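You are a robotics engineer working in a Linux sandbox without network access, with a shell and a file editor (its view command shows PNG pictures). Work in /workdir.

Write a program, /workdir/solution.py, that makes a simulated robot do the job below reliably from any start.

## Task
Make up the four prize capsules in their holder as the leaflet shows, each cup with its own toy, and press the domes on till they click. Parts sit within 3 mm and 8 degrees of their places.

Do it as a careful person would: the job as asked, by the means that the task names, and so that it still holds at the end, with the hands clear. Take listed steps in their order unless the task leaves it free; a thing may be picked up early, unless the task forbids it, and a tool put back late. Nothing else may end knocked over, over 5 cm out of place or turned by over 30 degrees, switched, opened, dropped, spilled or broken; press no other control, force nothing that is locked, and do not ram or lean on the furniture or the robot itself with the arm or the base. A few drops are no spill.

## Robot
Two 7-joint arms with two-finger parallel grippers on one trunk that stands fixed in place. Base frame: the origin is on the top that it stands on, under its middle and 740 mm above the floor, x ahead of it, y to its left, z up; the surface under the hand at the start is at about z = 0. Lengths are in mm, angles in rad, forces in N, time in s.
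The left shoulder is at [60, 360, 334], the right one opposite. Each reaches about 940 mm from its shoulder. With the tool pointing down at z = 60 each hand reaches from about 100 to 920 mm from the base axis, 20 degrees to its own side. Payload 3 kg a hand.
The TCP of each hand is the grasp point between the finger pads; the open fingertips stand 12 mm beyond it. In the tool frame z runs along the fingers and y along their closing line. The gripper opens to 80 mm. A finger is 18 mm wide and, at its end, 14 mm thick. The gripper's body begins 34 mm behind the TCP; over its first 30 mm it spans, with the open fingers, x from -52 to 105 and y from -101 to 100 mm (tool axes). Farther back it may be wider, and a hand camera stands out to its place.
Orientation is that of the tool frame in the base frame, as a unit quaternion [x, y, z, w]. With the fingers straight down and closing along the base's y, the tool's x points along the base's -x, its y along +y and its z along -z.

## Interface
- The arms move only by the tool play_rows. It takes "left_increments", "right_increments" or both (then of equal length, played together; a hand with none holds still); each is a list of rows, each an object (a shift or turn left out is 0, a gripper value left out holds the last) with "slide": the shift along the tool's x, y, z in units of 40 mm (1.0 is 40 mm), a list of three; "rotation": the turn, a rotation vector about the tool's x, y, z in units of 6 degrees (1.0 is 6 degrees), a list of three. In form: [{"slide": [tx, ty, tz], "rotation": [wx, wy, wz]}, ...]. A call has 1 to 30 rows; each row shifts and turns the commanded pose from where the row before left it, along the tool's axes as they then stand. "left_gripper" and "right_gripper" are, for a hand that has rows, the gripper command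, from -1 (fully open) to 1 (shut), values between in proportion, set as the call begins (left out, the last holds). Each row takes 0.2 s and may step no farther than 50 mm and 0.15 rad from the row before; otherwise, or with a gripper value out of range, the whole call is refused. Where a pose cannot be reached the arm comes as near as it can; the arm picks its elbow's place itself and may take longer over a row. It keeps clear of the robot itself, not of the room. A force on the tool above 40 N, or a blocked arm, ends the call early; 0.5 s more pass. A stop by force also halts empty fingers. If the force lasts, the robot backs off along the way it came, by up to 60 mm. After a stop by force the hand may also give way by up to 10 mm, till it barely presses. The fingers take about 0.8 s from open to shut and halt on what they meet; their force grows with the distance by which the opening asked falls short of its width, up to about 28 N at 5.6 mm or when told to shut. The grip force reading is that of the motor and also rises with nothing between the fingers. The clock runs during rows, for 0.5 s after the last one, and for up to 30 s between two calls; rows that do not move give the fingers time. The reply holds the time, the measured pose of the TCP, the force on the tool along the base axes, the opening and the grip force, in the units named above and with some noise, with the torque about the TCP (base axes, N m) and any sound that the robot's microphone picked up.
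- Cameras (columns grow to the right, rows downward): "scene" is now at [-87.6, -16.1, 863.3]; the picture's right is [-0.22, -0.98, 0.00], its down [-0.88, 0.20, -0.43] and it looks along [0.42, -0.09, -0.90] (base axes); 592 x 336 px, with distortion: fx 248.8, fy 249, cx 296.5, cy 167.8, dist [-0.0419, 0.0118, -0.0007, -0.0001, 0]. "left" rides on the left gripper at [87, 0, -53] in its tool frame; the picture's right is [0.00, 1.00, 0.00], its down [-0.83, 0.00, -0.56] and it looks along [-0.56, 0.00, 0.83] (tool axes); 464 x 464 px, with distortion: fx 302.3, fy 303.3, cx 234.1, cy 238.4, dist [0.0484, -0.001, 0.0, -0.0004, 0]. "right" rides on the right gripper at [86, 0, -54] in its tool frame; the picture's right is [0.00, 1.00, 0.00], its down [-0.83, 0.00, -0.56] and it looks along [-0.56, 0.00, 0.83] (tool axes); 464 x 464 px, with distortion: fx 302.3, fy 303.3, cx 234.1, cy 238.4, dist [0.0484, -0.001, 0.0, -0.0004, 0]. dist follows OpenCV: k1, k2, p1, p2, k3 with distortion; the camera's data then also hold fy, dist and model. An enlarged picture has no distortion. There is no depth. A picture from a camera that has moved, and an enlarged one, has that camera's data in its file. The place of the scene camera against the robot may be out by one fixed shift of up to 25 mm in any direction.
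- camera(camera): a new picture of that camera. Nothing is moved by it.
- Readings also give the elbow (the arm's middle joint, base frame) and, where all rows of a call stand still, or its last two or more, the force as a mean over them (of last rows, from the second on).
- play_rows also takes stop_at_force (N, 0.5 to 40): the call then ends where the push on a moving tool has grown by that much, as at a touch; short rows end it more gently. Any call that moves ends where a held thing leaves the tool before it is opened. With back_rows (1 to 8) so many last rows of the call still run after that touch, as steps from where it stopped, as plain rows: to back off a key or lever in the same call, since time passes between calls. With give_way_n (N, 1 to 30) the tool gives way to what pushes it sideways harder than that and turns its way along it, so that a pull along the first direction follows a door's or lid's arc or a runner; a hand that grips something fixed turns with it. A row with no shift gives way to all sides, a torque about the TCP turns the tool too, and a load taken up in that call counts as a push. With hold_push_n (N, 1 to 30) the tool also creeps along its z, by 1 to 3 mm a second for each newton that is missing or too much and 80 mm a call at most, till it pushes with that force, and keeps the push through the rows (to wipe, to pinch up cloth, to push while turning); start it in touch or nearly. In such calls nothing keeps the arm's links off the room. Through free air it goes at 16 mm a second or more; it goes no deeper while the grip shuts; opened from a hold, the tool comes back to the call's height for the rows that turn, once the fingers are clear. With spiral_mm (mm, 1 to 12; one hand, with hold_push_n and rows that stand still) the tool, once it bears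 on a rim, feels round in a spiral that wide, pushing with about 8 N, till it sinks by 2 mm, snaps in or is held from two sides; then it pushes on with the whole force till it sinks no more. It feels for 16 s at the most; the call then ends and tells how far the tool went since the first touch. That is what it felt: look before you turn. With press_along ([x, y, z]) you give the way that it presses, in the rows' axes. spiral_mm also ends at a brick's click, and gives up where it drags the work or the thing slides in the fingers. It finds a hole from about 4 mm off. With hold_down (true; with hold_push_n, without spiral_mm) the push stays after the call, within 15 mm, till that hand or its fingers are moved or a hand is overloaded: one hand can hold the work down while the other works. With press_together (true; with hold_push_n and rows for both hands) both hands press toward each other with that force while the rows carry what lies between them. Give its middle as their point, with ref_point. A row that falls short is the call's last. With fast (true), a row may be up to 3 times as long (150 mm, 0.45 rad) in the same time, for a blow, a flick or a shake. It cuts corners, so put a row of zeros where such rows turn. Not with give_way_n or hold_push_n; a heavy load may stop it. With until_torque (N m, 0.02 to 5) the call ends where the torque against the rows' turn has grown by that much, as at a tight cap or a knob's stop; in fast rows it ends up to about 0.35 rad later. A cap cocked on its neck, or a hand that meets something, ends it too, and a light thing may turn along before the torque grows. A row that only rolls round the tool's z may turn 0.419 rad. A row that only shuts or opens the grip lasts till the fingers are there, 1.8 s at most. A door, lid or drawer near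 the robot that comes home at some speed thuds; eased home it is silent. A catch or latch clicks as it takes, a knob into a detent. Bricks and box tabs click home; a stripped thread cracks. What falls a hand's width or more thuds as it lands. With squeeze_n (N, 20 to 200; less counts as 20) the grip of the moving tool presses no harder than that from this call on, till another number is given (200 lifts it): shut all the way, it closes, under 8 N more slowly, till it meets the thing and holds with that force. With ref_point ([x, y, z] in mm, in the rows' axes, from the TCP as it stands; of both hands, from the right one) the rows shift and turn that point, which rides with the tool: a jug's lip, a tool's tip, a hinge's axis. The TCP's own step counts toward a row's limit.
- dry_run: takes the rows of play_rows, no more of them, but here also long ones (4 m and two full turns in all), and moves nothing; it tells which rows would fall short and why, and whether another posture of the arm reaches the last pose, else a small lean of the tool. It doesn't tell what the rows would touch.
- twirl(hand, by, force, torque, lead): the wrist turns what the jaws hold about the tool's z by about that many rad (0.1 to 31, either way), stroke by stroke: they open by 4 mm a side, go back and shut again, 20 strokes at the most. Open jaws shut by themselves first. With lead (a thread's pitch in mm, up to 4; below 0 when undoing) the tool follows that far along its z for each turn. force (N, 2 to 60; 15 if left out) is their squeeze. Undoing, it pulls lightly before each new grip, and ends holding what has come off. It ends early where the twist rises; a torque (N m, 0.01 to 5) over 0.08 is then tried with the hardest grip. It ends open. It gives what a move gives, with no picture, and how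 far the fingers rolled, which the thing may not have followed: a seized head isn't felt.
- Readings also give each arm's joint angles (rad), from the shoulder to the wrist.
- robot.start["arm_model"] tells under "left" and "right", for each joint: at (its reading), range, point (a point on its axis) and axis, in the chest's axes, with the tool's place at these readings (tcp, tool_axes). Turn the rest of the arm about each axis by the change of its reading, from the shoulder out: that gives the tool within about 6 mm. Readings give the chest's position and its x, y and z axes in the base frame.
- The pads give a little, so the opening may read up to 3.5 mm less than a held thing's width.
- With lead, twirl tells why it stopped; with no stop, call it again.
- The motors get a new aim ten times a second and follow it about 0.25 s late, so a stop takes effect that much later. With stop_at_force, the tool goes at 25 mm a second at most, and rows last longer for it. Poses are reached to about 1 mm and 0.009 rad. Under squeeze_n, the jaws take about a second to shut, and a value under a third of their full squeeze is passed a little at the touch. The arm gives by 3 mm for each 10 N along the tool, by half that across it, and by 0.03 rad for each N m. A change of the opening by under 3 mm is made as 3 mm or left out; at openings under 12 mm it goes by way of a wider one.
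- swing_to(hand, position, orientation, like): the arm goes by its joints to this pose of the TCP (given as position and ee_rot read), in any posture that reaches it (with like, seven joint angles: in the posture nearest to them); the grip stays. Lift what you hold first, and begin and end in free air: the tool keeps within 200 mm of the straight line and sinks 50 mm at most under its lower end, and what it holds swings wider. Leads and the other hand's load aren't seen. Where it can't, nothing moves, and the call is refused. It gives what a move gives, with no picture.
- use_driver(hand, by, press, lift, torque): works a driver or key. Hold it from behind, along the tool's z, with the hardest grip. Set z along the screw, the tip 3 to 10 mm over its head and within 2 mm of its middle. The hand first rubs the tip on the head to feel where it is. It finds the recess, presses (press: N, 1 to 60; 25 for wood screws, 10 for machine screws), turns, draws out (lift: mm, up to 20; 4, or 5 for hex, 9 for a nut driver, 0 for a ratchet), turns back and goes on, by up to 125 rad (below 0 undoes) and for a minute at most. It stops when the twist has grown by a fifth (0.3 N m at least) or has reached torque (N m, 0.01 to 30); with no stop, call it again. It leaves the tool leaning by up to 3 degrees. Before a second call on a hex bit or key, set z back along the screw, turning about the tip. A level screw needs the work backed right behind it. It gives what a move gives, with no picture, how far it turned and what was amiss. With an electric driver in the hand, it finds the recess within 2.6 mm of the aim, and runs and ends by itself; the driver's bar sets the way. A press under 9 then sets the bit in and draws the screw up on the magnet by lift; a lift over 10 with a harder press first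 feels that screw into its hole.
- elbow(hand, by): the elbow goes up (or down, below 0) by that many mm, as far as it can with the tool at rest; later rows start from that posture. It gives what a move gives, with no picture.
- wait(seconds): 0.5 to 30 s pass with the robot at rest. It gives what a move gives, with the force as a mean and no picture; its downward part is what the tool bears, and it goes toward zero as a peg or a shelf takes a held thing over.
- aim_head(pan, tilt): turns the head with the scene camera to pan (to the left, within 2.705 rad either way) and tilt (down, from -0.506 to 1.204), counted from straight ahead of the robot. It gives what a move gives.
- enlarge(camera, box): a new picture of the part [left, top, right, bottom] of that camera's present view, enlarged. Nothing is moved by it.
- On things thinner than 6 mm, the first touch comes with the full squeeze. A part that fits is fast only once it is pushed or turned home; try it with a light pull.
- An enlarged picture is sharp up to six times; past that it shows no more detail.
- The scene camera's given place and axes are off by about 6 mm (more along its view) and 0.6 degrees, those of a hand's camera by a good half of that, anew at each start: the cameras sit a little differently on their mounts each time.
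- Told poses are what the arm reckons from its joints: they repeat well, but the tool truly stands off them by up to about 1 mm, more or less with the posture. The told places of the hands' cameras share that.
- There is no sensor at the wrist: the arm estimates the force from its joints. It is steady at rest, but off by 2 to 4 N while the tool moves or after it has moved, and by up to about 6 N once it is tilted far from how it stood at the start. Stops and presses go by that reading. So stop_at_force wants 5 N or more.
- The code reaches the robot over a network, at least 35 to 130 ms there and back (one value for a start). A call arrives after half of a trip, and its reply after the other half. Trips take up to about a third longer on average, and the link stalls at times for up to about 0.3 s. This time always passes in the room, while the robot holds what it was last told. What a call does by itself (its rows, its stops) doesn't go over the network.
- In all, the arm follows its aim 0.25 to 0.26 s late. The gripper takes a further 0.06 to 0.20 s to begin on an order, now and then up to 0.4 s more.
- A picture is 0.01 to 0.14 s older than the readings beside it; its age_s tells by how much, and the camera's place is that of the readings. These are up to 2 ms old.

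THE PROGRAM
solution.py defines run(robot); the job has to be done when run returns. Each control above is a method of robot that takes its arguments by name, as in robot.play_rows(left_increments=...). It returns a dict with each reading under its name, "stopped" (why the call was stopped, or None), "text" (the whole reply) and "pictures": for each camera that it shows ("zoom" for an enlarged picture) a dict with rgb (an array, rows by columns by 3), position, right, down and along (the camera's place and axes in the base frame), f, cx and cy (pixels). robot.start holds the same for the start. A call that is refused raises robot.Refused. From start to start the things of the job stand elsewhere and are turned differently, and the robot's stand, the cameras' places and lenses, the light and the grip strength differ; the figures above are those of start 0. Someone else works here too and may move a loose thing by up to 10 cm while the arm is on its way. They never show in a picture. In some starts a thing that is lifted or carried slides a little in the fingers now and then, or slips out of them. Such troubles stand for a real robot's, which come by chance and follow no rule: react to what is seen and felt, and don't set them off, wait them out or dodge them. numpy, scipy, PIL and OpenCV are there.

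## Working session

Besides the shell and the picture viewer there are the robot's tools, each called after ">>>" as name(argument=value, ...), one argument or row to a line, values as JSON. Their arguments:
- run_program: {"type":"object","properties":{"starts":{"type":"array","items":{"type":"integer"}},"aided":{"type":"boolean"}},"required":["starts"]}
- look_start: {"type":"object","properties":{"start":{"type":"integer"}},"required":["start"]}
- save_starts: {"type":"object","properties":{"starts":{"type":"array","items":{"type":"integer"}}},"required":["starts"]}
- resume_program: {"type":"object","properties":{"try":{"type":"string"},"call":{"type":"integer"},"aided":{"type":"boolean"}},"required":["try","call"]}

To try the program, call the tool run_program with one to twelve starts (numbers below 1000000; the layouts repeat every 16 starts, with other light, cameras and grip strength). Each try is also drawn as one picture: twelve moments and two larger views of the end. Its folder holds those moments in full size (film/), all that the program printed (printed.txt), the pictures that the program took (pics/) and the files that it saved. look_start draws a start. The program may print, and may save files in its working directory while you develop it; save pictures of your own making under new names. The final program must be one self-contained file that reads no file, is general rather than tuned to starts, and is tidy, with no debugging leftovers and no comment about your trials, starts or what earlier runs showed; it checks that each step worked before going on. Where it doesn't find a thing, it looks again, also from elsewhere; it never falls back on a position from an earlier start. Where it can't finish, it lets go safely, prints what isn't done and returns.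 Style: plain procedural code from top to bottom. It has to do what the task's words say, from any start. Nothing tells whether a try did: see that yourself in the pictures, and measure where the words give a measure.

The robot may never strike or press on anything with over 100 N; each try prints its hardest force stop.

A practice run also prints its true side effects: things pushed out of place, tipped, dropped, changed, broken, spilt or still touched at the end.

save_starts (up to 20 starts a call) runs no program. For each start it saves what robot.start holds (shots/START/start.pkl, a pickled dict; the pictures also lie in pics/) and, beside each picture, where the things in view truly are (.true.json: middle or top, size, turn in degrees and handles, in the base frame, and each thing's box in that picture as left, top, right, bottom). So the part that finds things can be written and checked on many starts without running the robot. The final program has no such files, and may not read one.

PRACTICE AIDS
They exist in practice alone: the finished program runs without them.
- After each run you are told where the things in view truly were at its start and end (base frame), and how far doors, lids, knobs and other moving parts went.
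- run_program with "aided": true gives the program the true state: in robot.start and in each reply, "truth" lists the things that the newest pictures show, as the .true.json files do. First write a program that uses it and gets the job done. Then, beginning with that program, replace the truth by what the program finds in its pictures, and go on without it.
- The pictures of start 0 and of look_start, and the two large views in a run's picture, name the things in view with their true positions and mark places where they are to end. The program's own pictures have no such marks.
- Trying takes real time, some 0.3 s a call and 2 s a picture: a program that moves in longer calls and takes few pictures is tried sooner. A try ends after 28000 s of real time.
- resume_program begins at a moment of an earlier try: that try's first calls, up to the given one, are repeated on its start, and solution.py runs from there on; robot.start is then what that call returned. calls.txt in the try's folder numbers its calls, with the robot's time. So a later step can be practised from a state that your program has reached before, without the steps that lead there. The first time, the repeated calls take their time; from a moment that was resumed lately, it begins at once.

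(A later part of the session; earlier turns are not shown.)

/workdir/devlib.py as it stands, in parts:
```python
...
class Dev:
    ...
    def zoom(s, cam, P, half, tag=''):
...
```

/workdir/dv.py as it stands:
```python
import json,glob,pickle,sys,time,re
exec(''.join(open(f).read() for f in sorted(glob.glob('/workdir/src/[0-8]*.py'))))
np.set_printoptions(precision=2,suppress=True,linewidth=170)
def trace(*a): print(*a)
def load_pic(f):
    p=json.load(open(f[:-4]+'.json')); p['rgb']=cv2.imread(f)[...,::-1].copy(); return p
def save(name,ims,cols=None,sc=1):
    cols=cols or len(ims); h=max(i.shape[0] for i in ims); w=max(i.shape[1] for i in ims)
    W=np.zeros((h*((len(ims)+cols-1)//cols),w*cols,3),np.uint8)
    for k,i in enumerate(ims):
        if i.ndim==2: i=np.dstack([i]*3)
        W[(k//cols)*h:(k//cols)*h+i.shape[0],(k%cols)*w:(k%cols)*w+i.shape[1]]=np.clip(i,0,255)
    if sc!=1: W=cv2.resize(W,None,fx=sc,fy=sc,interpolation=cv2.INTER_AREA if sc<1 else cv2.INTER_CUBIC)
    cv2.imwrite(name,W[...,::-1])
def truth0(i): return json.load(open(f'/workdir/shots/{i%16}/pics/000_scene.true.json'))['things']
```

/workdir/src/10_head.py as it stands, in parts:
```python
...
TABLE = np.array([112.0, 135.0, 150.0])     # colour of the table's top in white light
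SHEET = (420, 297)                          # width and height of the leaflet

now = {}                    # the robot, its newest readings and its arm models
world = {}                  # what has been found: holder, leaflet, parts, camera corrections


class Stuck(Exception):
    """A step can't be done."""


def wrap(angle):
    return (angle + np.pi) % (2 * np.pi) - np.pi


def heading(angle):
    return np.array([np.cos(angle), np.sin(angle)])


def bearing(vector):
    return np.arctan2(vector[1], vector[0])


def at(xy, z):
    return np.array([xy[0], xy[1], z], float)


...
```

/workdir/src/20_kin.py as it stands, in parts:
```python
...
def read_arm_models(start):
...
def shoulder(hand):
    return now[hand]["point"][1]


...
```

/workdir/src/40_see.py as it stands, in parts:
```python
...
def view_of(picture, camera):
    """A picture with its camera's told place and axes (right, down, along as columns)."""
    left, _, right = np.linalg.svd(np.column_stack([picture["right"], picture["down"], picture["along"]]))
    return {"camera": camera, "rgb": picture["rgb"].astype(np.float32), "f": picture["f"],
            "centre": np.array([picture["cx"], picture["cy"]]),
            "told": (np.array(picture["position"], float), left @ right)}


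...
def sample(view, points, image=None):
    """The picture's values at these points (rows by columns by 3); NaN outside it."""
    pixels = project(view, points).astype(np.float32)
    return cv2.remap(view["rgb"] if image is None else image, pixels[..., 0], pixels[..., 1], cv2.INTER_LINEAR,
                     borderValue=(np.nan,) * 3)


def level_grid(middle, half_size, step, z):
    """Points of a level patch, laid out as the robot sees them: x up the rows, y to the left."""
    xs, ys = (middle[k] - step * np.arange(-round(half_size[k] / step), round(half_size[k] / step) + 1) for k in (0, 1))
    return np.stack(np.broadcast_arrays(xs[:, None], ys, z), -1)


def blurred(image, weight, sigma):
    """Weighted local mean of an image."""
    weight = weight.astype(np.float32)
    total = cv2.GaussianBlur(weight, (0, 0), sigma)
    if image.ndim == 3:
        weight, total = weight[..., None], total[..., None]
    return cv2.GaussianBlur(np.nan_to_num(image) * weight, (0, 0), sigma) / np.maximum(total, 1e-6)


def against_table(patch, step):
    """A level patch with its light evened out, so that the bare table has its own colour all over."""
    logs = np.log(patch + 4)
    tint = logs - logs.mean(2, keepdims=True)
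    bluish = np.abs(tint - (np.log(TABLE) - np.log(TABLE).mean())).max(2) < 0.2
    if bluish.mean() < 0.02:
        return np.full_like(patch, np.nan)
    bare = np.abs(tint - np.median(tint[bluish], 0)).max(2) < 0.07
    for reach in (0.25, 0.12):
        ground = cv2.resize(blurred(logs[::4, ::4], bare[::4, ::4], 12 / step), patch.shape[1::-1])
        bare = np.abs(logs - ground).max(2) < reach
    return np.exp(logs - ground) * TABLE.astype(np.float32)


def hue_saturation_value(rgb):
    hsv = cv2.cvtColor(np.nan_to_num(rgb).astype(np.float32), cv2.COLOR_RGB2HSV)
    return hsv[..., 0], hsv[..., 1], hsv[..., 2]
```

```bash
cd /workdir; python3 - <<'EOF'
s=open('/workdir/src/10_head.py').read()
s=s.replace('''SHEET = (420, 297)                          # width and height of the leaflet
''','''SHEET = (420, 297)                          # width and height of the leaflet
SHEET_LEAN = 0.47                           # how far it leans back
PITCH = 80.0                                # from seat to seat
RING = (28.0, 31.5, 21.3)                   # inner radius, outer radius and top of a seat's ring

CUPS = ("pink cup", "blue cup", "orange cup", "purple cup")
TOYS = ("doll", "cat", "chick", "frog")
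HUES = {"pink cup": (338, 15), "blue cup": (220, 16), "orange cup": (21, 13), "purple cup": (268, 22),
        "doll": (2, 13), "chick": (48, 14), "frog": (118, 38)}      # middle and spread in degrees
''')
open('/workdir/src/10_head.py','w').write(s)
EOF
cat >> src/40_see.py <<'EOF'


def likeness(name, rgb):
    """From 0 to 1: how well each pixel of a balanced picture has the colour of that cup or toy."""
    hue, saturation, value = hue_saturation_value(rgb)
    if name == "cat":
        return np.clip((0.22 - saturation) / 0.06, 0, 1) * np.clip((value - 150) / 30, 0, 1)
    middle, spread = HUES[name]
    least = 0.36 if name == "blue cup" else 0.22
    off = np.abs((hue - middle + 180) % 360 - 180) / spread
    return np.clip(2.5 - 2 * off, 0, 1) * np.clip((saturation - least) / 0.1, 0, 1)


def ring_mean(image, inner, outer, step, sector=None):
    """The mean of a level patch over a ring, or a sixth of it, round each of its points."""
    size = int(outer / step) + 1
    x, y = np.mgrid[-size:size + 1, -size:size + 1] * step
    radius = np.hypot(x, y)
    kernel = np.clip((outer - radius) / step + 0.5, 0, 1) - (inner > 0) * np.clip((inner - radius) / step + 0.5, 0, 1)
    if sector is not None:
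        kernel *= np.abs(wrap(np.arctan2(y, x) - sector * np.pi / 3)) < np.pi / 6
    return cv2.filter2D(image.astype(np.float32), -1, kernel / kernel.sum(), borderType=cv2.BORDER_CONSTANT)


def peak(score):
    return np.unravel_index(np.argmax(score), score.shape)


def mosaic(views, grid, step):
    """The views' balanced pictures of a level patch, joined."""
    joined = np.full(grid.shape, np.nan, np.float32)
    for view in views:
        patch = against_table(sample(view, grid), step)
        joined = np.where(np.isnan(patch), joined, patch)
    return joined
EOF
cat > src/50_find.py <<'EOF'

# ---------------------------------------------------------------- finding things

def seats_of(holder):
    """The middles of the four seats, from the robot's left to its right."""
    return holder[:2] + np.outer([1.5, 0.5, -0.5, -1.5], PITCH * heading(holder[2] + np.pi / 2))


def find_holder(views, middle, half_size):
    """The holder's place and turn as these views show it, by its four pale rings; or None."""
    step = 1.5
    grid = level_grid(middle, half_size, step, RING[2])
    patch = mosaic(views, grid, step)
    _, saturation, value = hue_saturation_value(patch)
    grey = ring_mean((saturation < 0.14) & (value > 110), 0, 33, step)
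    votes = ring_mean(value, 27.5, 32, step) - (ring_mean(value, 22, 26, step) + ring_mean(value, 33, 36, step)) / 2
    votes = np.clip(votes, 0, 40) * np.clip(2 * grey - 1, 0, 1)
    best = (3.0, None)
    for turn in np.radians(np.arange(-20, 20.1, 0.5)):
        shifted = [cv2.warpAffine(votes, np.array([[1, 0, y / step], [0, 1, x / step]]), votes.shape[::-1])
                   for x, y in seats_of(np.array([0, 0, turn]))]
        score = (np.mean(shifted, 0) + np.min(shifted, 0)) / 2
        if score.max() > best[0]:
            best = (score.max(), np.append(grid[peak(score)][:2], turn))
    trace("holder", best)
    return best[1]


def find_leaflet(views, holder):
    """The middle of the leaflet's lower edge, and the ways across and up its sheet; or None."""
    step = 2.0
    grid = level_grid(holder[:2] + [215, 0], (135, 400), step, 0.0)
    _, saturation, value = hue_saturation_value(mosaic(views, grid, step))
    paper = ndimage.binary_opening((saturation < 0.2) & (value > 135), iterations=1)
    paper = ndimage.binary_opening(ndimage.binary_fill_holes(ndimage.binary_closing(paper, iterations=2)), iterations=9)
    labels, count = ndimage.label(paper)
    if not count:
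        return None
    sheet = grid[labels == np.argmax(np.bincount(labels.ravel())[1:]) + 1][:, :2]
    turns = np.radians(np.arange(-30, 30.1, 0.25))
    depths = sheet @ heading(turns)
    turn = turns[np.argmax((depths < np.percentile(depths, 0.3, axis=0) + 8).sum(0))]
    back, across = heading(turn), heading(turn - np.pi / 2)
    edge = np.percentile(sheet @ back, 0.3)
    width = (sheet @ across)[sheet @ back < edge + 25]
    trace("leaflet width", np.ptp(width))
    if abs(np.ptp(width) - SHEET[0]) > 60:
        return None
    foot = edge * back + (width.min() + width.max()) / 2 * across
    return at(foot, 0), at(across, 0), at(np.sin(SHEET_LEAN) * back, np.cos(SHEET_LEAN))


def open_table(grid):
    """Which points lie clear of the holder, the leaflet and the robot's feet."""
    holder, (foot, across, upward) = world["holder"], world["leaflet"]
    offset = grid[..., :2] - holder[:2]
    clear = (np.abs(offset @ heading(holder[2])) > 40) | (np.abs(offset @ heading(holder[2] + np.pi / 2)) > 186)
    clear &= ((grid - foot)[..., :2] @ upward[:2] < 0) | (np.abs((grid - foot) @ across) > SHEET[0] / 2 + 15)
    for spot, radius in ((shoulder("left"), 95), (shoulder("right"), 95), (np.zeros(2), 60)):
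        clear &= np.linalg.norm(grid[..., :2] - spot[:2], axis=2) > radius
    return clear


def dome_scores(patch, step):
    """How much paler than its surroundings on all sides the table is within a dome's width."""
    change = np.nan_to_num(np.log(patch / TABLE), nan=9)
    plain = ndimage.binary_erosion((np.abs(change).max(2) < 0.4) & (np.ptp(change, axis=2) < 0.2), iterations=2)
    paler = np.clip(change[..., 0], -0.03, 0.2) * plain
    share = ring_mean(plain, 0, 20, step)
    inside = ring_mean(paler, 0, 20, step) / np.maximum(share, 0.75)
    shares = np.array([ring_mean(plain, 32, 42, step, sector) for sector in range(6)])
    around = np.array([ring_mean(paler, 32, 42, step, sector) for sector in range(6)]) / np.maximum(shares, 0.1)
    around = np.sort(np.where(shares > 0.4, around, -0.03), axis=0)[-2:].mean(0)
    return (inside - around) * ((shares > 0.6).sum(0) >= 3) * (share > 0.6)


def find_parts(views, middle, half_size):
    """The loose parts that these views show: (score, name, place) for each."""
    step = 1.5
    grid = level_grid(middle, half_size, step, 15.0)
    patch = mosaic(views, grid, step)
    clear = open_table(grid)
    hue, saturation, _ = hue_saturation_value(patch)
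    table = (np.abs(hue - 204) < 16) & (saturation > 0.13) & (saturation < 0.36)
    found = []
    for name in CUPS + TOYS:
        radius = 26 if name in CUPS else 12
        like = likeness(name, patch)
        score = ring_mean(like, 0, radius, step) - 1.5 * ring_mean(like * clear, radius + 9, radius + 17, step)
        score *= clear * (ring_mean(table, radius + 9, radius + 20, step) > 0.35)
        found.append((score.max(), name, grid[peak(score)][:2]))
    score = 8 * dome_scores(patch, step) * clear
    for _ in range(6):
        spot = grid[peak(score)][:2]
        found.append((score.max(), "dome", spot))
        score[np.linalg.norm(grid[..., :2] - spot, axis=2) < 48] = 0
    return found
EOF
cat > t_find.py <<'EOF'
from dv import *
NAMES={'pink capsule cup':'pink cup','blue capsule cup':'blue cup','orange capsule cup':'orange cup','purple capsule cup':'purple cup','toy doll':'doll','toy cat':'cat','toy chick':'chick','toy frog':'frog','clear capsule dome':'dome'}
for i in range(8):
    read_arm_models(pickle.load(open(f'shots/{i}/start.pkl','rb')))
    V=[view_of(load_pic(f),'scene') for f in sorted(glob.glob(f'runs/011_start{i}/pics/*zoom.png'))]
    t0=time.time()
    world['holder']=find_holder(V,(340,0),(160,520)); world['leaflet']=find_leaflet(V,world['holder'])
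    l=[t for t in truth0(i) if t['name']=='capsule leaflet'][0]; a=np.radians(l['yaw'])
    print(i,'leaf',world['leaflet'][0][:2]-(np.array(l['centre'][:2])-96*heading(a+np.pi/2)),round(np.degrees(bearing(world['leaflet'][1]))-l['yaw'],1))
    F=find_parts(V,(300,-50),(310,720)); out=[]
    for sc,n,p in F:
        T=[t for t in truth0(i) if NAMES.get(t['name'])==n]
        d=min([p-t['centre'][:2] for t in T],key=np.linalg.norm,default=np.array([999,999]))
        out.append(f"{n[:4]} {sc:.2f} "+(f"({d[0]:.0f},{d[1]:.0f})" if np.linalg.norm(d)<40 else f"XX{p.round()}"))
    print('  ',' '.join(out),round(time.time()-t0,1))
EOF
python3 t_find.py 2>&1 | grep -v Warn
```

```text
holder (np.float32(33.95936), array([290.5, -69. ,   0. ]))
leaflet width 435.61328053324337
0 leaf [ 6.07 11.68] 0.3
   pink 0.99 (0,14) blue 0.90 (2,14) oran 1.00 (0,15) purp 0.97 (2,14) doll 1.00 (0,12) cat 0.93 (4,18) chic 1.00 (-1,10) frog 0.92 (-4,11) dome 0.98 (0,10) dome 0.82 (3,8) dome 0.77 (2,9) dome 0.58 (4,12) dome 0.40 XX[273. 136.] dome 0.31 XX[196.  78.] 2.8
holder (np.float32(34.02681), array([ 328.  , -136.5 ,   -0.01]))
leaflet width 434.05328689383737
1 leaf [ -5.54 -12.01] -0.5
   pink 0.16 (16,7) blue 0.81 (-8,-0) oran 1.00 (-7,-6) purp 0.75 (-10,-6) doll 1.00 (-14,-6) cat 0.94 (-11,-9) chic 0.96 (-16,-7) frog 0.74 (-14,-6) dome 1.02 XX[ 180. -396.] dome 0.87 (-14,-10) dome 0.80 (-14,-8) dome 0.78 (-14,-11) dome 0.46 XX[594. 108.] dome 0.36 XX[189. 206.] 2.7
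holder (np.float32(32.028732), array([346., -93.,   0.]))
leaflet width 426.6608877271012
2 leaf [  7.68 -12.67] 0.8
   pink 0.98 (4,-12) blue 0.96 (2,-12) oran 1.00 (6,-14) purp 0.88 (5,-14) doll 0.85 (11,-12) cat 0.89 (10,-11) chic 1.00 (4,-12) frog 0.92 (-4,-14) dome 0.89 (11,-8) dome 0.83 (8,-13) dome 0.60 (11,-13) dome 0.37 XX[322. 114.] dome 0.34 (5,-20) dome 0.31 XX[ 594. -566.] 2.7
holder (np.float32(33.93193), array([ 334., -120.,    0.]))
leaflet width 431.8354943745256
3 leaf [-0.95 11.43] 0.2
   pink 1.00 (-6,9) blue 0.94 (-7,11) oran 1.00 (-6,13) purp 0.95 (-3,10) doll 1.00 (-10,10) cat 0.76 XX[550. 166.] chic 0.99 (-8,10) frog 0.71 (-9,11) dome 0.92 (6,10) dome 0.52 (-2,12) dome 0.38 XX[  15. -275.] dome 0.33 XX[ 405. -182.] dome 0.32 (-3,10) dome 0.31 XX[ 238. -654.] 2.6
holder (np.float32(36.250053), array([ 356.5 , -108.  ,    0.01]))
leaflet width 433.84779345878997
4 leaf [22.31 21.23] 0.8
   pink 0.97 (17,25) blue 0.84 XX[ 12. 510.] oran 1.00 (20,24) purp 0.70 (14,25) doll 0.90 (18,22) cat 0.92 (20,23) chic 0.03 XX[ 266. -104.] frog 0.86 (13,23) dome 0.90 (22,20) dome 0.81 (18,21) dome 0.79 (20,20) dome 0.60 (20,18) dome 0.49 XX[ 273. -149.] dome 0.44 XX[  27. -260.] 2.7
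holder (np.float32(31.886814), array([ 371.5 , -247.5 ,    0.01]))
leaflet width 394.1284857317758
5 leaf [ 33.55 -40.23] 0.5
   pink 0.95 (30,-16) blue 0.96 (31,-16) oran 1.00 (33,-15) purp 0.81 (32,-18) doll 1.00 (33,-17) cat 0.80 XX[588.  22.] chic 0.02 XX[ 164. -208.] frog 0.83 (29,-15) dome 1.15 XX[ 282. -282.] dome 0.75 XX[294. 638.] dome 0.71 XX[ 468. -508.] dome 0.70 (36,-16) dome 0.48 XX[282. 586.] dome 0.41 XX[ 274. -222.] 2.7
holder (np.float32(28.800888), array([371.5, 172.5,   0. ]))
leaflet width 439.8080183945077
6 leaf [41.85  9.01] -0.2
   pink 0.99 (32,10) blue 0.98 (33,3) oran 1.00 (30,4) purp 0.97 (32,6) doll 0.88 (33,12) cat 0.92 (35,2) chic 1.00 (32,8) frog 0.95 (26,0) dome 1.02 (33,2) dome 0.88 (28,-2) dome 0.54 (18,-6) dome 0.42 (36,-2) dome 0.30 XX[ 56. -96.] dome 0.26 XX[240. 238.] 2.6
holder (np.float32(33.85929), array([337., -51.,   0.]))
leaflet width 434.21379993344357
7 leaf [  4.87 -24.63] 0.2
   pink 0.97 (-2,-16) blue 0.95 (-0,-19) oran 1.00 (0,-20) purp 0.93 (-2,-16) doll 0.97 (-5,-18) cat 0.91 (1,-20) chic 1.00 (-5,-18) frog 0.90 (-8,-18) dome 0.83 (-2,-30) dome 0.82 (0,-21) dome 0.74 (-4,-22) dome 0.49 (2,-22) dome 0.28 XX[ 600. -329.] dome 0.27 XX[597. 248.] 2.6
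```

```bash
cd /workdir; cat > t_mos.py <<'EOF'
from dv import *
ims=[]
for i in (1,5):
    V=[view_of(load_pic(f),'scene') for f in sorted(glob.glob(f'runs/011_start{i}/pics/*zoom.png'))]
    G=level_grid((300,-50),(310,720),1.5,15.)
    M=mosaic(V,G,1.5); ims.append(np.nan_to_num(M)); 
    ims.append(np.clip(dome_scores(M,1.5)*8*255,0,255))
save('pics/a.png',ims,2,0.8)
EOF
python3 t_mos.py
```

```text
(no output)
```

View /workdir/pics/a.png

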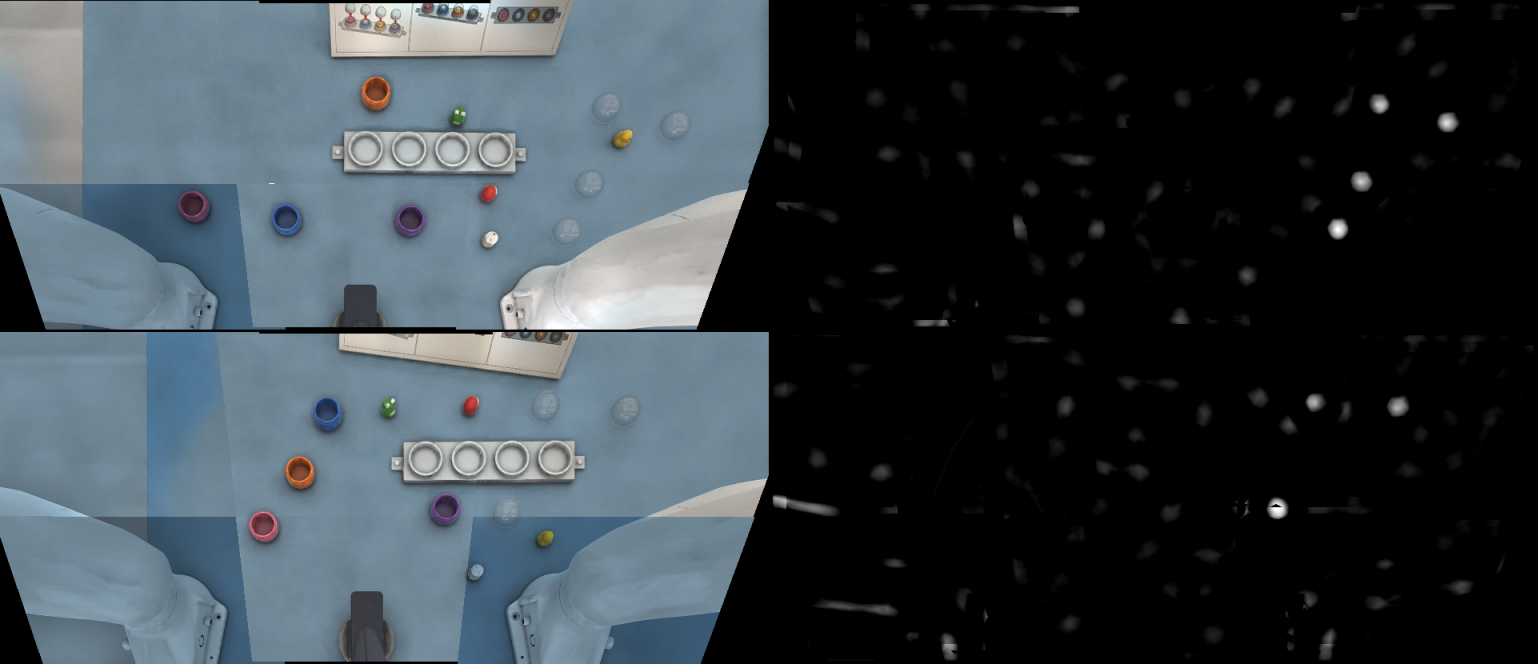

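```bash
cd /workdir; python3 - <<'EOF'
s=open('/workdir/src/40_see.py').read()
i=s.index('def blurred'); j=s.index('def hue_sat')
s=s[:i]+'''def against_table(patch, step):
    """A level patch with its light evened out, so that the bare table has its own colour all over."""
    logs = np.log(patch + 4)
    coarse = np.nan_to_num(logs[::4, ::4])
    seen, blue = coarse[..., 0] > 0, coarse[..., 2] - coarse[..., 0]
    usual = np.median(coarse[seen & (np.abs(blue - np.percentile(blue[seen], 88)) < 0.08)], 0)
    ground = usual
    for reach in (0.4, 0.25, 0.12):
        bare = (np.ptp(coarse - ground, axis=2) < 0.12) & (np.abs(coarse - ground).max(2) < reach)
        total = cv2.GaussianBlur(np.dstack([(coarse - usual) * bare[..., None], bare]).astype(np.float32), (0, 0), 12 / step)
        ground = usual + total[..., :3] / (total[..., 3:] + 0.01)
    return np.exp(logs - cv2.resize(ground, patch.shape[1::-1])) * TABLE


'''+s[j:]
s=s.replace('''        patch = against_table(sample(view, grid), step)
        joined = np.where(np.isnan(patch), joined, patch)
    return joined''','''        patch = sample(view, grid)
        joined = np.where(np.isnan(patch), joined, patch)
    return against_table(joined, step)''').replace("The views' balanced pictures of a level patch, joined.","The views' pictures of a level patch, joined and balanced.")
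open('/workdir/src/40_see.py','w').write(s)
s=open('/workdir/src/50_find.py').read()
s=s.replace("< 0) | (np.abs((grid - foot) @ across) > SHEET[0] / 2 + 15)","< 0) | (np.abs((grid - foot) @ across) > SHEET[0] / 2 + 45)")
open('/workdir/src/50_find.py','w').write(s)
EOF
sed -i 's/np.linalg.norm(d)<40/np.linalg.norm(d)<52/' t_find.py; python3 t_find.py 2>&1 | grep -v "Warn\|holder"
```

```text
leaflet width 435.61364687780895
0 leaf [ 6.14 11.59] 0.5
   pink 0.98 (0,14) blue 0.91 (2,14) oran 1.00 (0,15) purp 0.97 (2,14) doll 1.00 (0,12) cat 0.93 (6,18) chic 1.00 (-1,10) frog 0.92 (-4,11) dome 0.98 (0,10) dome 0.84 (3,8) dome 0.79 (2,9) dome 0.62 (4,10) dome 0.30 (-34,-36) dome 0.26 XX[  0. 151.] 1.3
leaflet width 434.05328689383737
1 leaf [ -5.55 -12.01] -0.5
   pink 0.97 (-6,2) blue 0.81 (-8,-0) oran 1.00 (-7,-6) purp 0.75 (-10,-6) doll 1.00 (-14,-6) cat 0.92 (-11,-9) chic 0.96 (-16,-7) frog 0.74 (-14,-6) dome 1.05 XX[ 182. -396.] dome 0.88 (-14,-10) dome 0.81 (-14,-8) dome 0.77 (-14,-11) dome 0.44 XX[594. 109.] dome 0.30 XX[  10. -101.] 1.2
leaflet width 426.7568439841439
2 leaf [  7.76 -12.72] 0.8
   pink 0.98 (4,-12) blue 0.96 (2,-12) oran 1.00 (6,-14) purp 0.90 (5,-14) doll 0.85 (11,-12) cat 0.88 (10,-11) chic 1.00 (4,-12) frog 0.92 (-4,-14) dome 0.88 (11,-8) dome 0.85 (8,-13) dome 0.76 (8,-14) dome 0.57 (11,-12) dome 0.38 XX[322. 114.] dome 0.31 XX[ 594. -566.] 1.2
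leaflet width 431.8354943745256
3 leaf [-0.81 11.41] 0.2
   pink 1.00 (-6,9) blue 0.95 (-7,11) oran 1.00 (-6,13) purp 0.95 (-3,10) doll 1.00 (-10,10) cat 0.90 (-1,6) chic 0.99 (-6,9) frog 0.71 (-9,11) dome 0.88 (4,10) dome 0.43 (-3,10) dome 0.33 (-3,10) dome 0.31 XX[ 405. -184.] dome 0.31 XX[310.  96.] dome 0.25 XX[418. -14.] 1.2
leaflet width 433.84779345878997
4 leaf [22.38 21.22] 0.8
   pink 0.97 (17,25) blue 0.78 (17,22) oran 1.00 (20,24) purp 0.89 (14,25) doll 0.91 (18,22) cat 0.91 (20,23) chic 0.02 XX[ 266. -104.] frog 0.86 (13,23) dome 0.89 (22,20) dome 0.82 (20,20) dome 0.77 (18,21) dome 0.60 (20,18) dome 0.24 XX[ 26. -88.] dome 0.22 XX[  58. -692.] 1.2
leaflet width 394.1284857317758
5 leaf [ 33.56 -40.23] 0.5
   pink 0.95 (30,-16) blue 0.96 (31,-16) oran 1.00 (33,-15) purp 0.80 (32,-18) doll 1.00 (33,-17) cat 0.93 (34,-20) chic 1.00 (30,-16) frog 0.83 (29,-15) dome 1.15 (35,-18) dome 0.69 (35,-22) dome 0.69 (36,-16) dome 0.32 (-6,31) dome 0.27 XX[ 464. -412.] dome 0.25 XX[472. 115.] 1.2
leaflet width 439.8080183945077
6 leaf [41.87  9.02] -0.2
   pink 0.99 (32,10) blue 0.98 (33,3) oran 1.00 (28,4) purp 0.97 (32,6) doll 0.88 (33,12) cat 0.92 (35,2) chic 1.00 (32,8) frog 0.95 (26,0) dome 1.00 (33,2) dome 0.88 (28,-2) dome 0.74 (29,-4) dome 0.41 (36,-2) dome 0.33 (-3,48) dome 0.26 XX[ 56. -96.] 1.2
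leaflet width 434.21379993344357
7 leaf [  4.92 -24.63] 0.2
   pink 0.97 (-2,-16) blue 0.95 (-0,-19) oran 1.00 (0,-20) purp 0.93 (-4,-16) doll 0.97 (-5,-18) cat 0.91 (1,-20) chic 1.00 (-5,-18) frog 0.90 (-8,-18) dome 0.83 (-1,-30) dome 0.82 (-1,-21) dome 0.75 (-4,-22) dome 0.49 (2,-22) dome 0.29 XX[249. 102.] dome 0.28 XX[ 598. -330.] 1.2
```

```bash
cd /workdir; cat > t_mos.py <<'EOF'
from dv import *
ims=[]
for i,p in ((3,(444,-343)),(3,(444,-245)),(3,(277,-190)),(6,(470,-232)),(7,(467,-292)),(2,(417,-550)),(0,(197,-424)),(1,(594,109)),(2,(322,114)),(3,(405,-184))):
    V=[view_of(load_pic(f),'scene') for f in sorted(glob.glob(f'runs/011_start{i}/pics/*zoom.png'))]
    G=level_grid(p,(100,100),.6,1.)
    M=np.nan_to_num(mosaic(V,G,.6))[60:-60,60:-60]; ims.append((M-TABLE)*3+128); 
save('pics/a.png',ims,5,1.3)
EOF
python3 t_mos.py
```

```text
(no output)
```

View /workdir/pics/a.png

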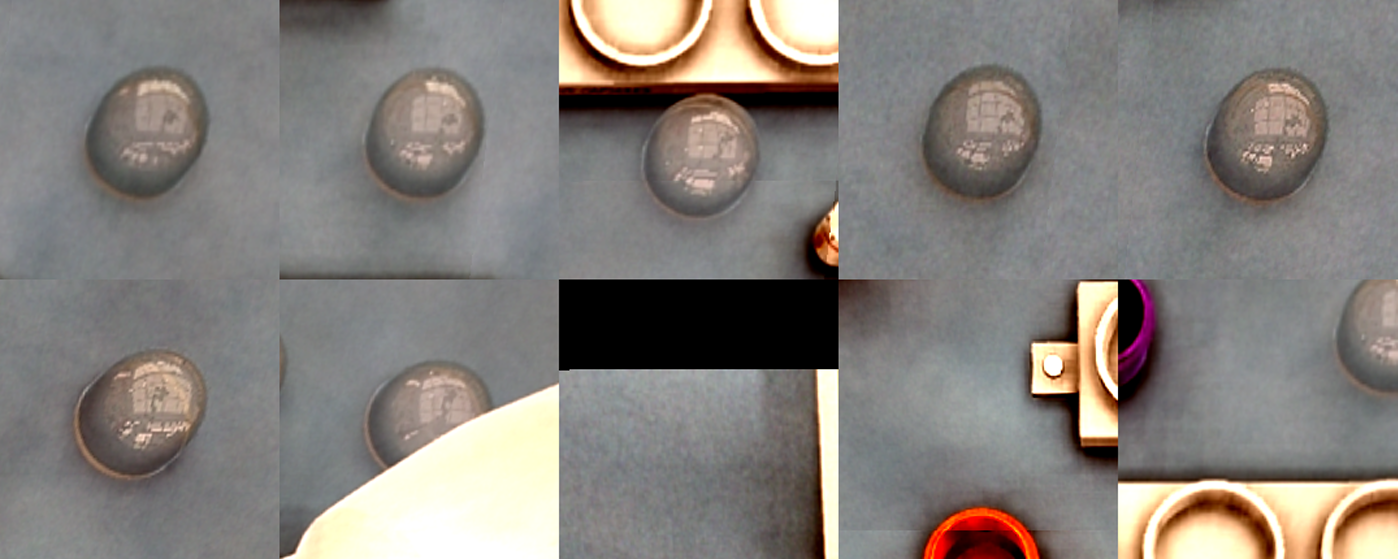

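```bash
cd /workdir; python3 - <<'EOF'
s=open('/workdir/src/50_find.py').read()
s=s.replace("paler = np.clip(change[..., 0], -0.03, 0.2) * plain","paler = np.clip(change[..., 0] - change[..., 2], -0.02, 0.12) * plain")
s=s.replace("np.where(shares > 0.4, around, -0.03)","np.where(shares > 0.4, around, 0)").replace("score = 8 * dome_scores","score = 13 * dome_scores")
s=s.replace("How much paler than","How much less blue than")
open('/workdir/src/50_find.py','w').write(s)
EOF
python3 t_find.py 2>&1 | grep dome | sed 's/^.*frog [^d]*//'
```

```text
dome 1.31 (2,12) dome 1.25 (2,10) dome 1.13 (2,9) dome 1.00 (5,8) dome 0.24 XX[214. 338.] dome 0.19 XX[225. 259.] 1.2
dome 1.25 XX[ 178. -394.] dome 1.20 (-12,-16) dome 1.19 (-17,-4) dome 1.18 (-10,-16) dome 0.36 XX[400.  -6.] dome 0.22 XX[ 327. -506.] 1.1
dome 1.28 (8,-12) dome 1.26 (16,-13) dome 1.25 (2,-12) dome 1.10 (8,-8) dome 0.30 XX[240.  70.] dome 0.25 XX[398. 152.] 1.1
dome 1.34 (4,9) dome 0.98 (-2,10) dome 0.82 (-2,8) dome 0.21 XX[285. 384.] dome 0.18 XX[ 268. -526.] dome 0.16 XX[303. 308.] 1.1
dome 1.24 (27,19) dome 1.24 (16,21) dome 1.18 (17,24) dome 1.15 (25,14) dome 0.31 XX[468. 176.] dome 0.28 XX[ 426. -113.] 1.1
dome 1.27 (29,-16) dome 1.15 (42,-20) dome 1.00 (29,-16) dome 0.27 XX[310.  80.] dome 0.26 XX[28. 56.] dome 0.18 XX[330. 145.] 1.1
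dome 1.30 (33,4) dome 1.26 (30,-4) dome 1.26 (29,-4) dome 0.92 (37,-4) dome 0.18 XX[ 57. -86.] dome 0.17 XX[134.  97.] 1.1
dome 1.34 (-4,-22) dome 1.27 (0,-21) dome 1.23 (2,-33) dome 1.09 (6,-26) dome 0.24 XX[405.  56.] dome 0.17 XX[434. 106.] 1.1
```

```bash
cd /workdir
python3 - <<'EOF'
from dv import *
L=pickle.load(open('runs/006_start14/log.pkl','rb'))
print([(k,l['tag'],l['cam'],round(l['pic']['f'])) for k,l in enumerate(L)])
save('pics/a.png',[l['pic']['rgb'] for l in L if any(w in str(l['tag']) for w in ('cup','dome'))][:12],4,0.85)
EOF
```

```text
[(0, 'cuppre', 'left', 666), (1, 'cupat', 'left', 495), (2, 'cupheld', 'left', 497), (3, 'cupover', 'left', 393), (4, 'cupdown', 'left', 452), (5, 'cupafter', 'left', 758), (6, 'cuppre', 'left', 666), (7, 'cupat', 'left', 500), (8, 'cupheld', 'left', 495), (9, 'cupover', 'left', 394), (10, 'cupdown', 'left', 458), (11, 'cupafter', 'left', 758), (12, 'dollpre', 'left', 691), (13, 'dollat', 'left', 521), (14, 'dollheld', 'left', 521), (15, 'dollover', 'left', 389), (16, 'dolldown', 'left', 529), (17, 'dollafter', 'left', 758), (18, 'frogpre', 'left', 689), (19, 'frogat', 'left', 518), (20, 'frogheld', 'left', 510), (21, 'frogover', 'left', 393), (22, 'frogdown', 'left', 529), (23, 'frogafter', 'left', 758), (24, 'domepre', 'left', 620), (25, 'domeat', 'left', 438), (26, 'domeheld', 'left', 434), (27, 'domeover', 'left', 392), (28, 'domedown', 'left', 520), (29, 'domeafter', 'left', 716), (30, 'domepre', 'right', 618), (31, 'domeat', 'right', 441), (32, 'domeheld', 'right', 440), (33, 'domeover', 'right', 393), (34, 'domedown', 'right', 523), (35, 'domeafter', 'right', 762), (36, 'end', 'right', 819)]
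```

View /workdir/pics/a.png

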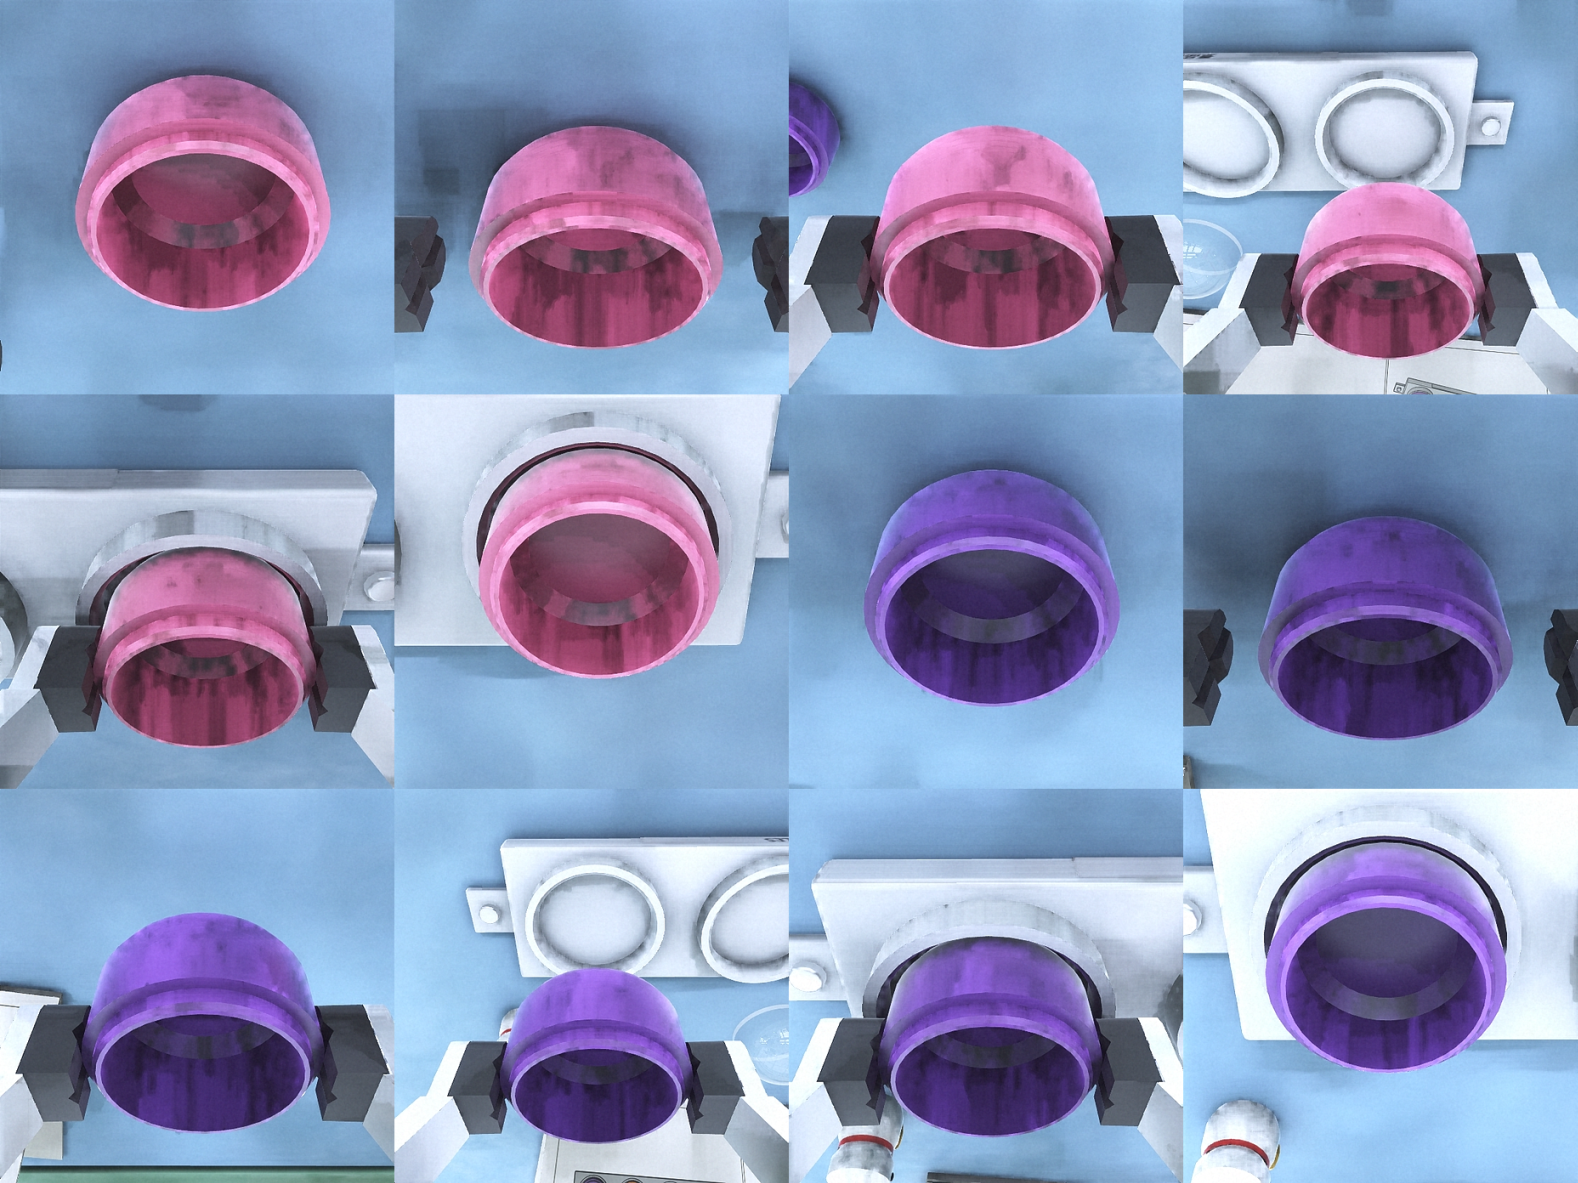

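```bash
cd /workdir; python3 - <<'EOF'
from dv import *
L=pickle.load(open('runs/006_start14/log.pkl','rb'))
save('pics/a.png',[L[k]['pic']['rgb'] for k in (24,25,26,27,28,29,33,35)],4,0.9)
EOF
```

```text
(no output)
```

View /workdir/pics/a.png

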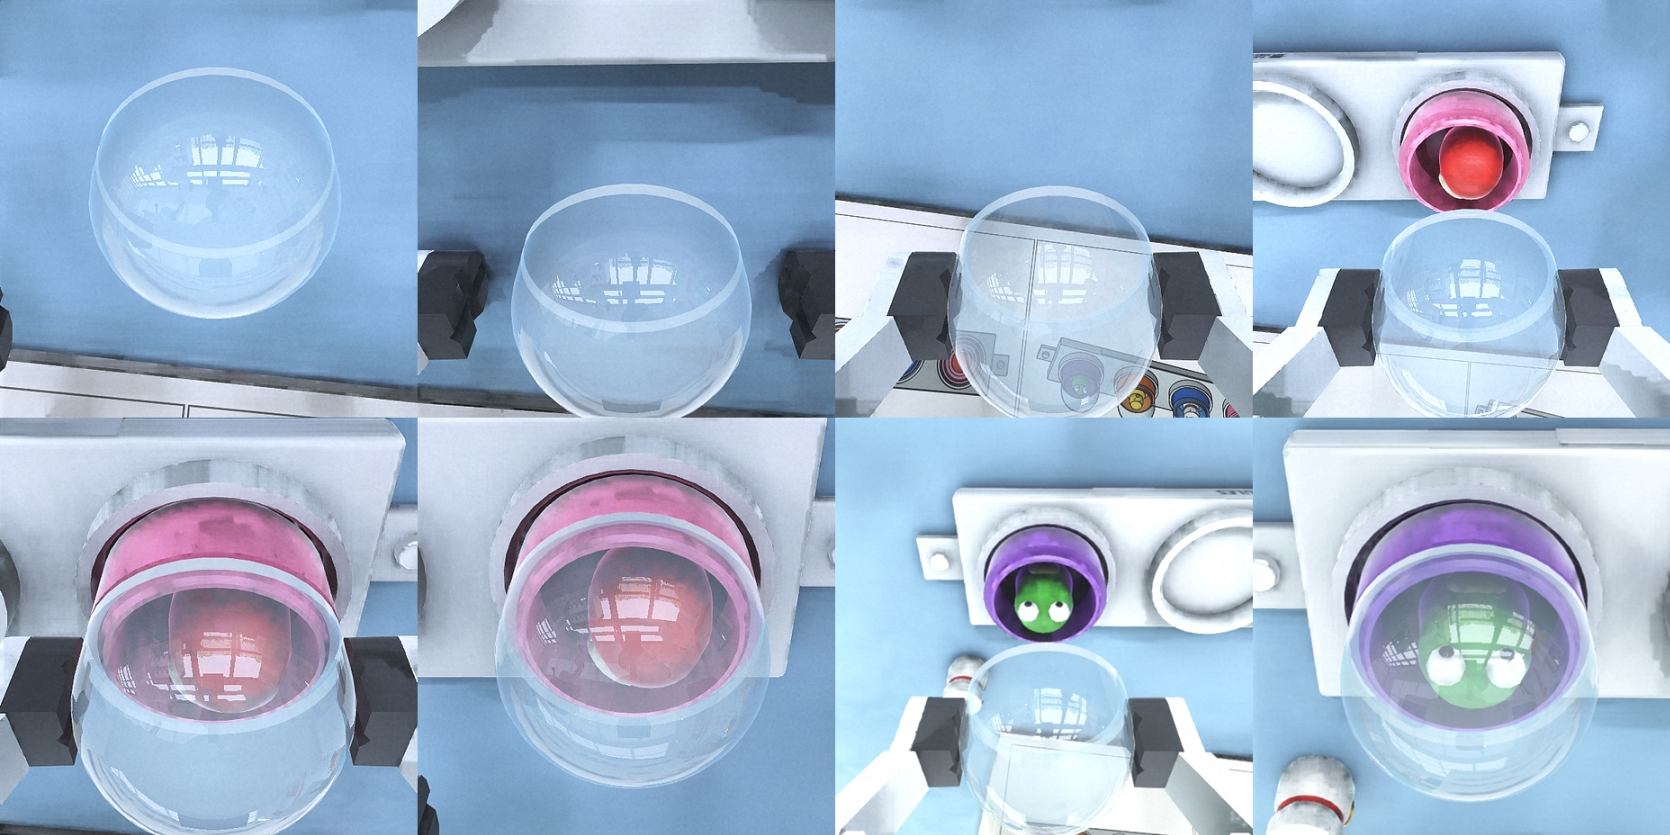

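```bash
cd /workdir; python3 - <<'EOF'
from dv import *
L=pickle.load(open('runs/008_start14/log.pkl','rb'))
print([(k,l['tag'],round(l['pic']['f']),np.round(l['pic']['position']).tolist()) for k,l in enumerate(L)])
save('pics/a.png',[l['pic']['rgb'] for l in L],8,0.45)
EOF
```

```text
[(0, 'doll_up', 1578, [315.0, 152.0, 164.0]), (1, 'doll_side', 1464, [250.0, 151.0, 79.0]), (2, 'doll_up', 1585, [400.0, 239.0, 164.0]), (3, 'doll_side', 1462, [401.0, 302.0, 80.0]), (4, 'doll_up', 1585, [340.0, 213.0, 164.0]), (5, 'doll_up', 1578, [358.0, 76.0, 165.0]), (6, 'doll_top', 1366, [384.0, 152.0, 179.0]), (7, 'frog_up', 1579, [315.0, 151.0, 164.0]), (8, 'frog_side', 1448, [250.0, 151.0, 79.0]), (9, 'frog_up', 1597, [400.0, 238.0, 164.0]), (10, 'frog_side', 1473, [402.0, 302.0, 80.0]), (11, 'frog_up', 1578, [340.0, 213.0, 164.0]), (12, 'frog_up', 1578, [358.0, 76.0, 164.0]), (13, 'frog_top', 1353, [385.0, 152.0, 178.0]), (14, 'chick_up', 1578, [314.0, 151.0, 164.0]), (15, 'chick_side', 1464, [251.0, 152.0, 80.0]), (16, 'chick_up', 1578, [401.0, 238.0, 164.0]), (17, 'chick_side', 1475, [402.0, 302.0, 81.0]), (18, 'chick_up', 1595, [339.0, 213.0, 165.0]), (19, 'chick_up', 1585, [358.0, 76.0, 165.0]), (20, 'chick_top', 1352, [385.0, 151.0, 178.0]), (21, 'cat_up', 1579, [315.0, 151.0, 164.0]), (22, 'cat_side', 1464, [251.0, 150.0, 80.0]), (23, 'cat_up', 1579, [401.0, 238.0, 164.0]), (24, 'cat_side', 1464, [401.0, 302.0, 80.0]), (25, 'cat_up', 1578, [338.0, 212.0, 164.0]), (26, 'cat_up', 1578, [357.0, 77.0, 164.0]), (27, 'cat_top', 1353, [385.0, 152.0, 178.0])]
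```

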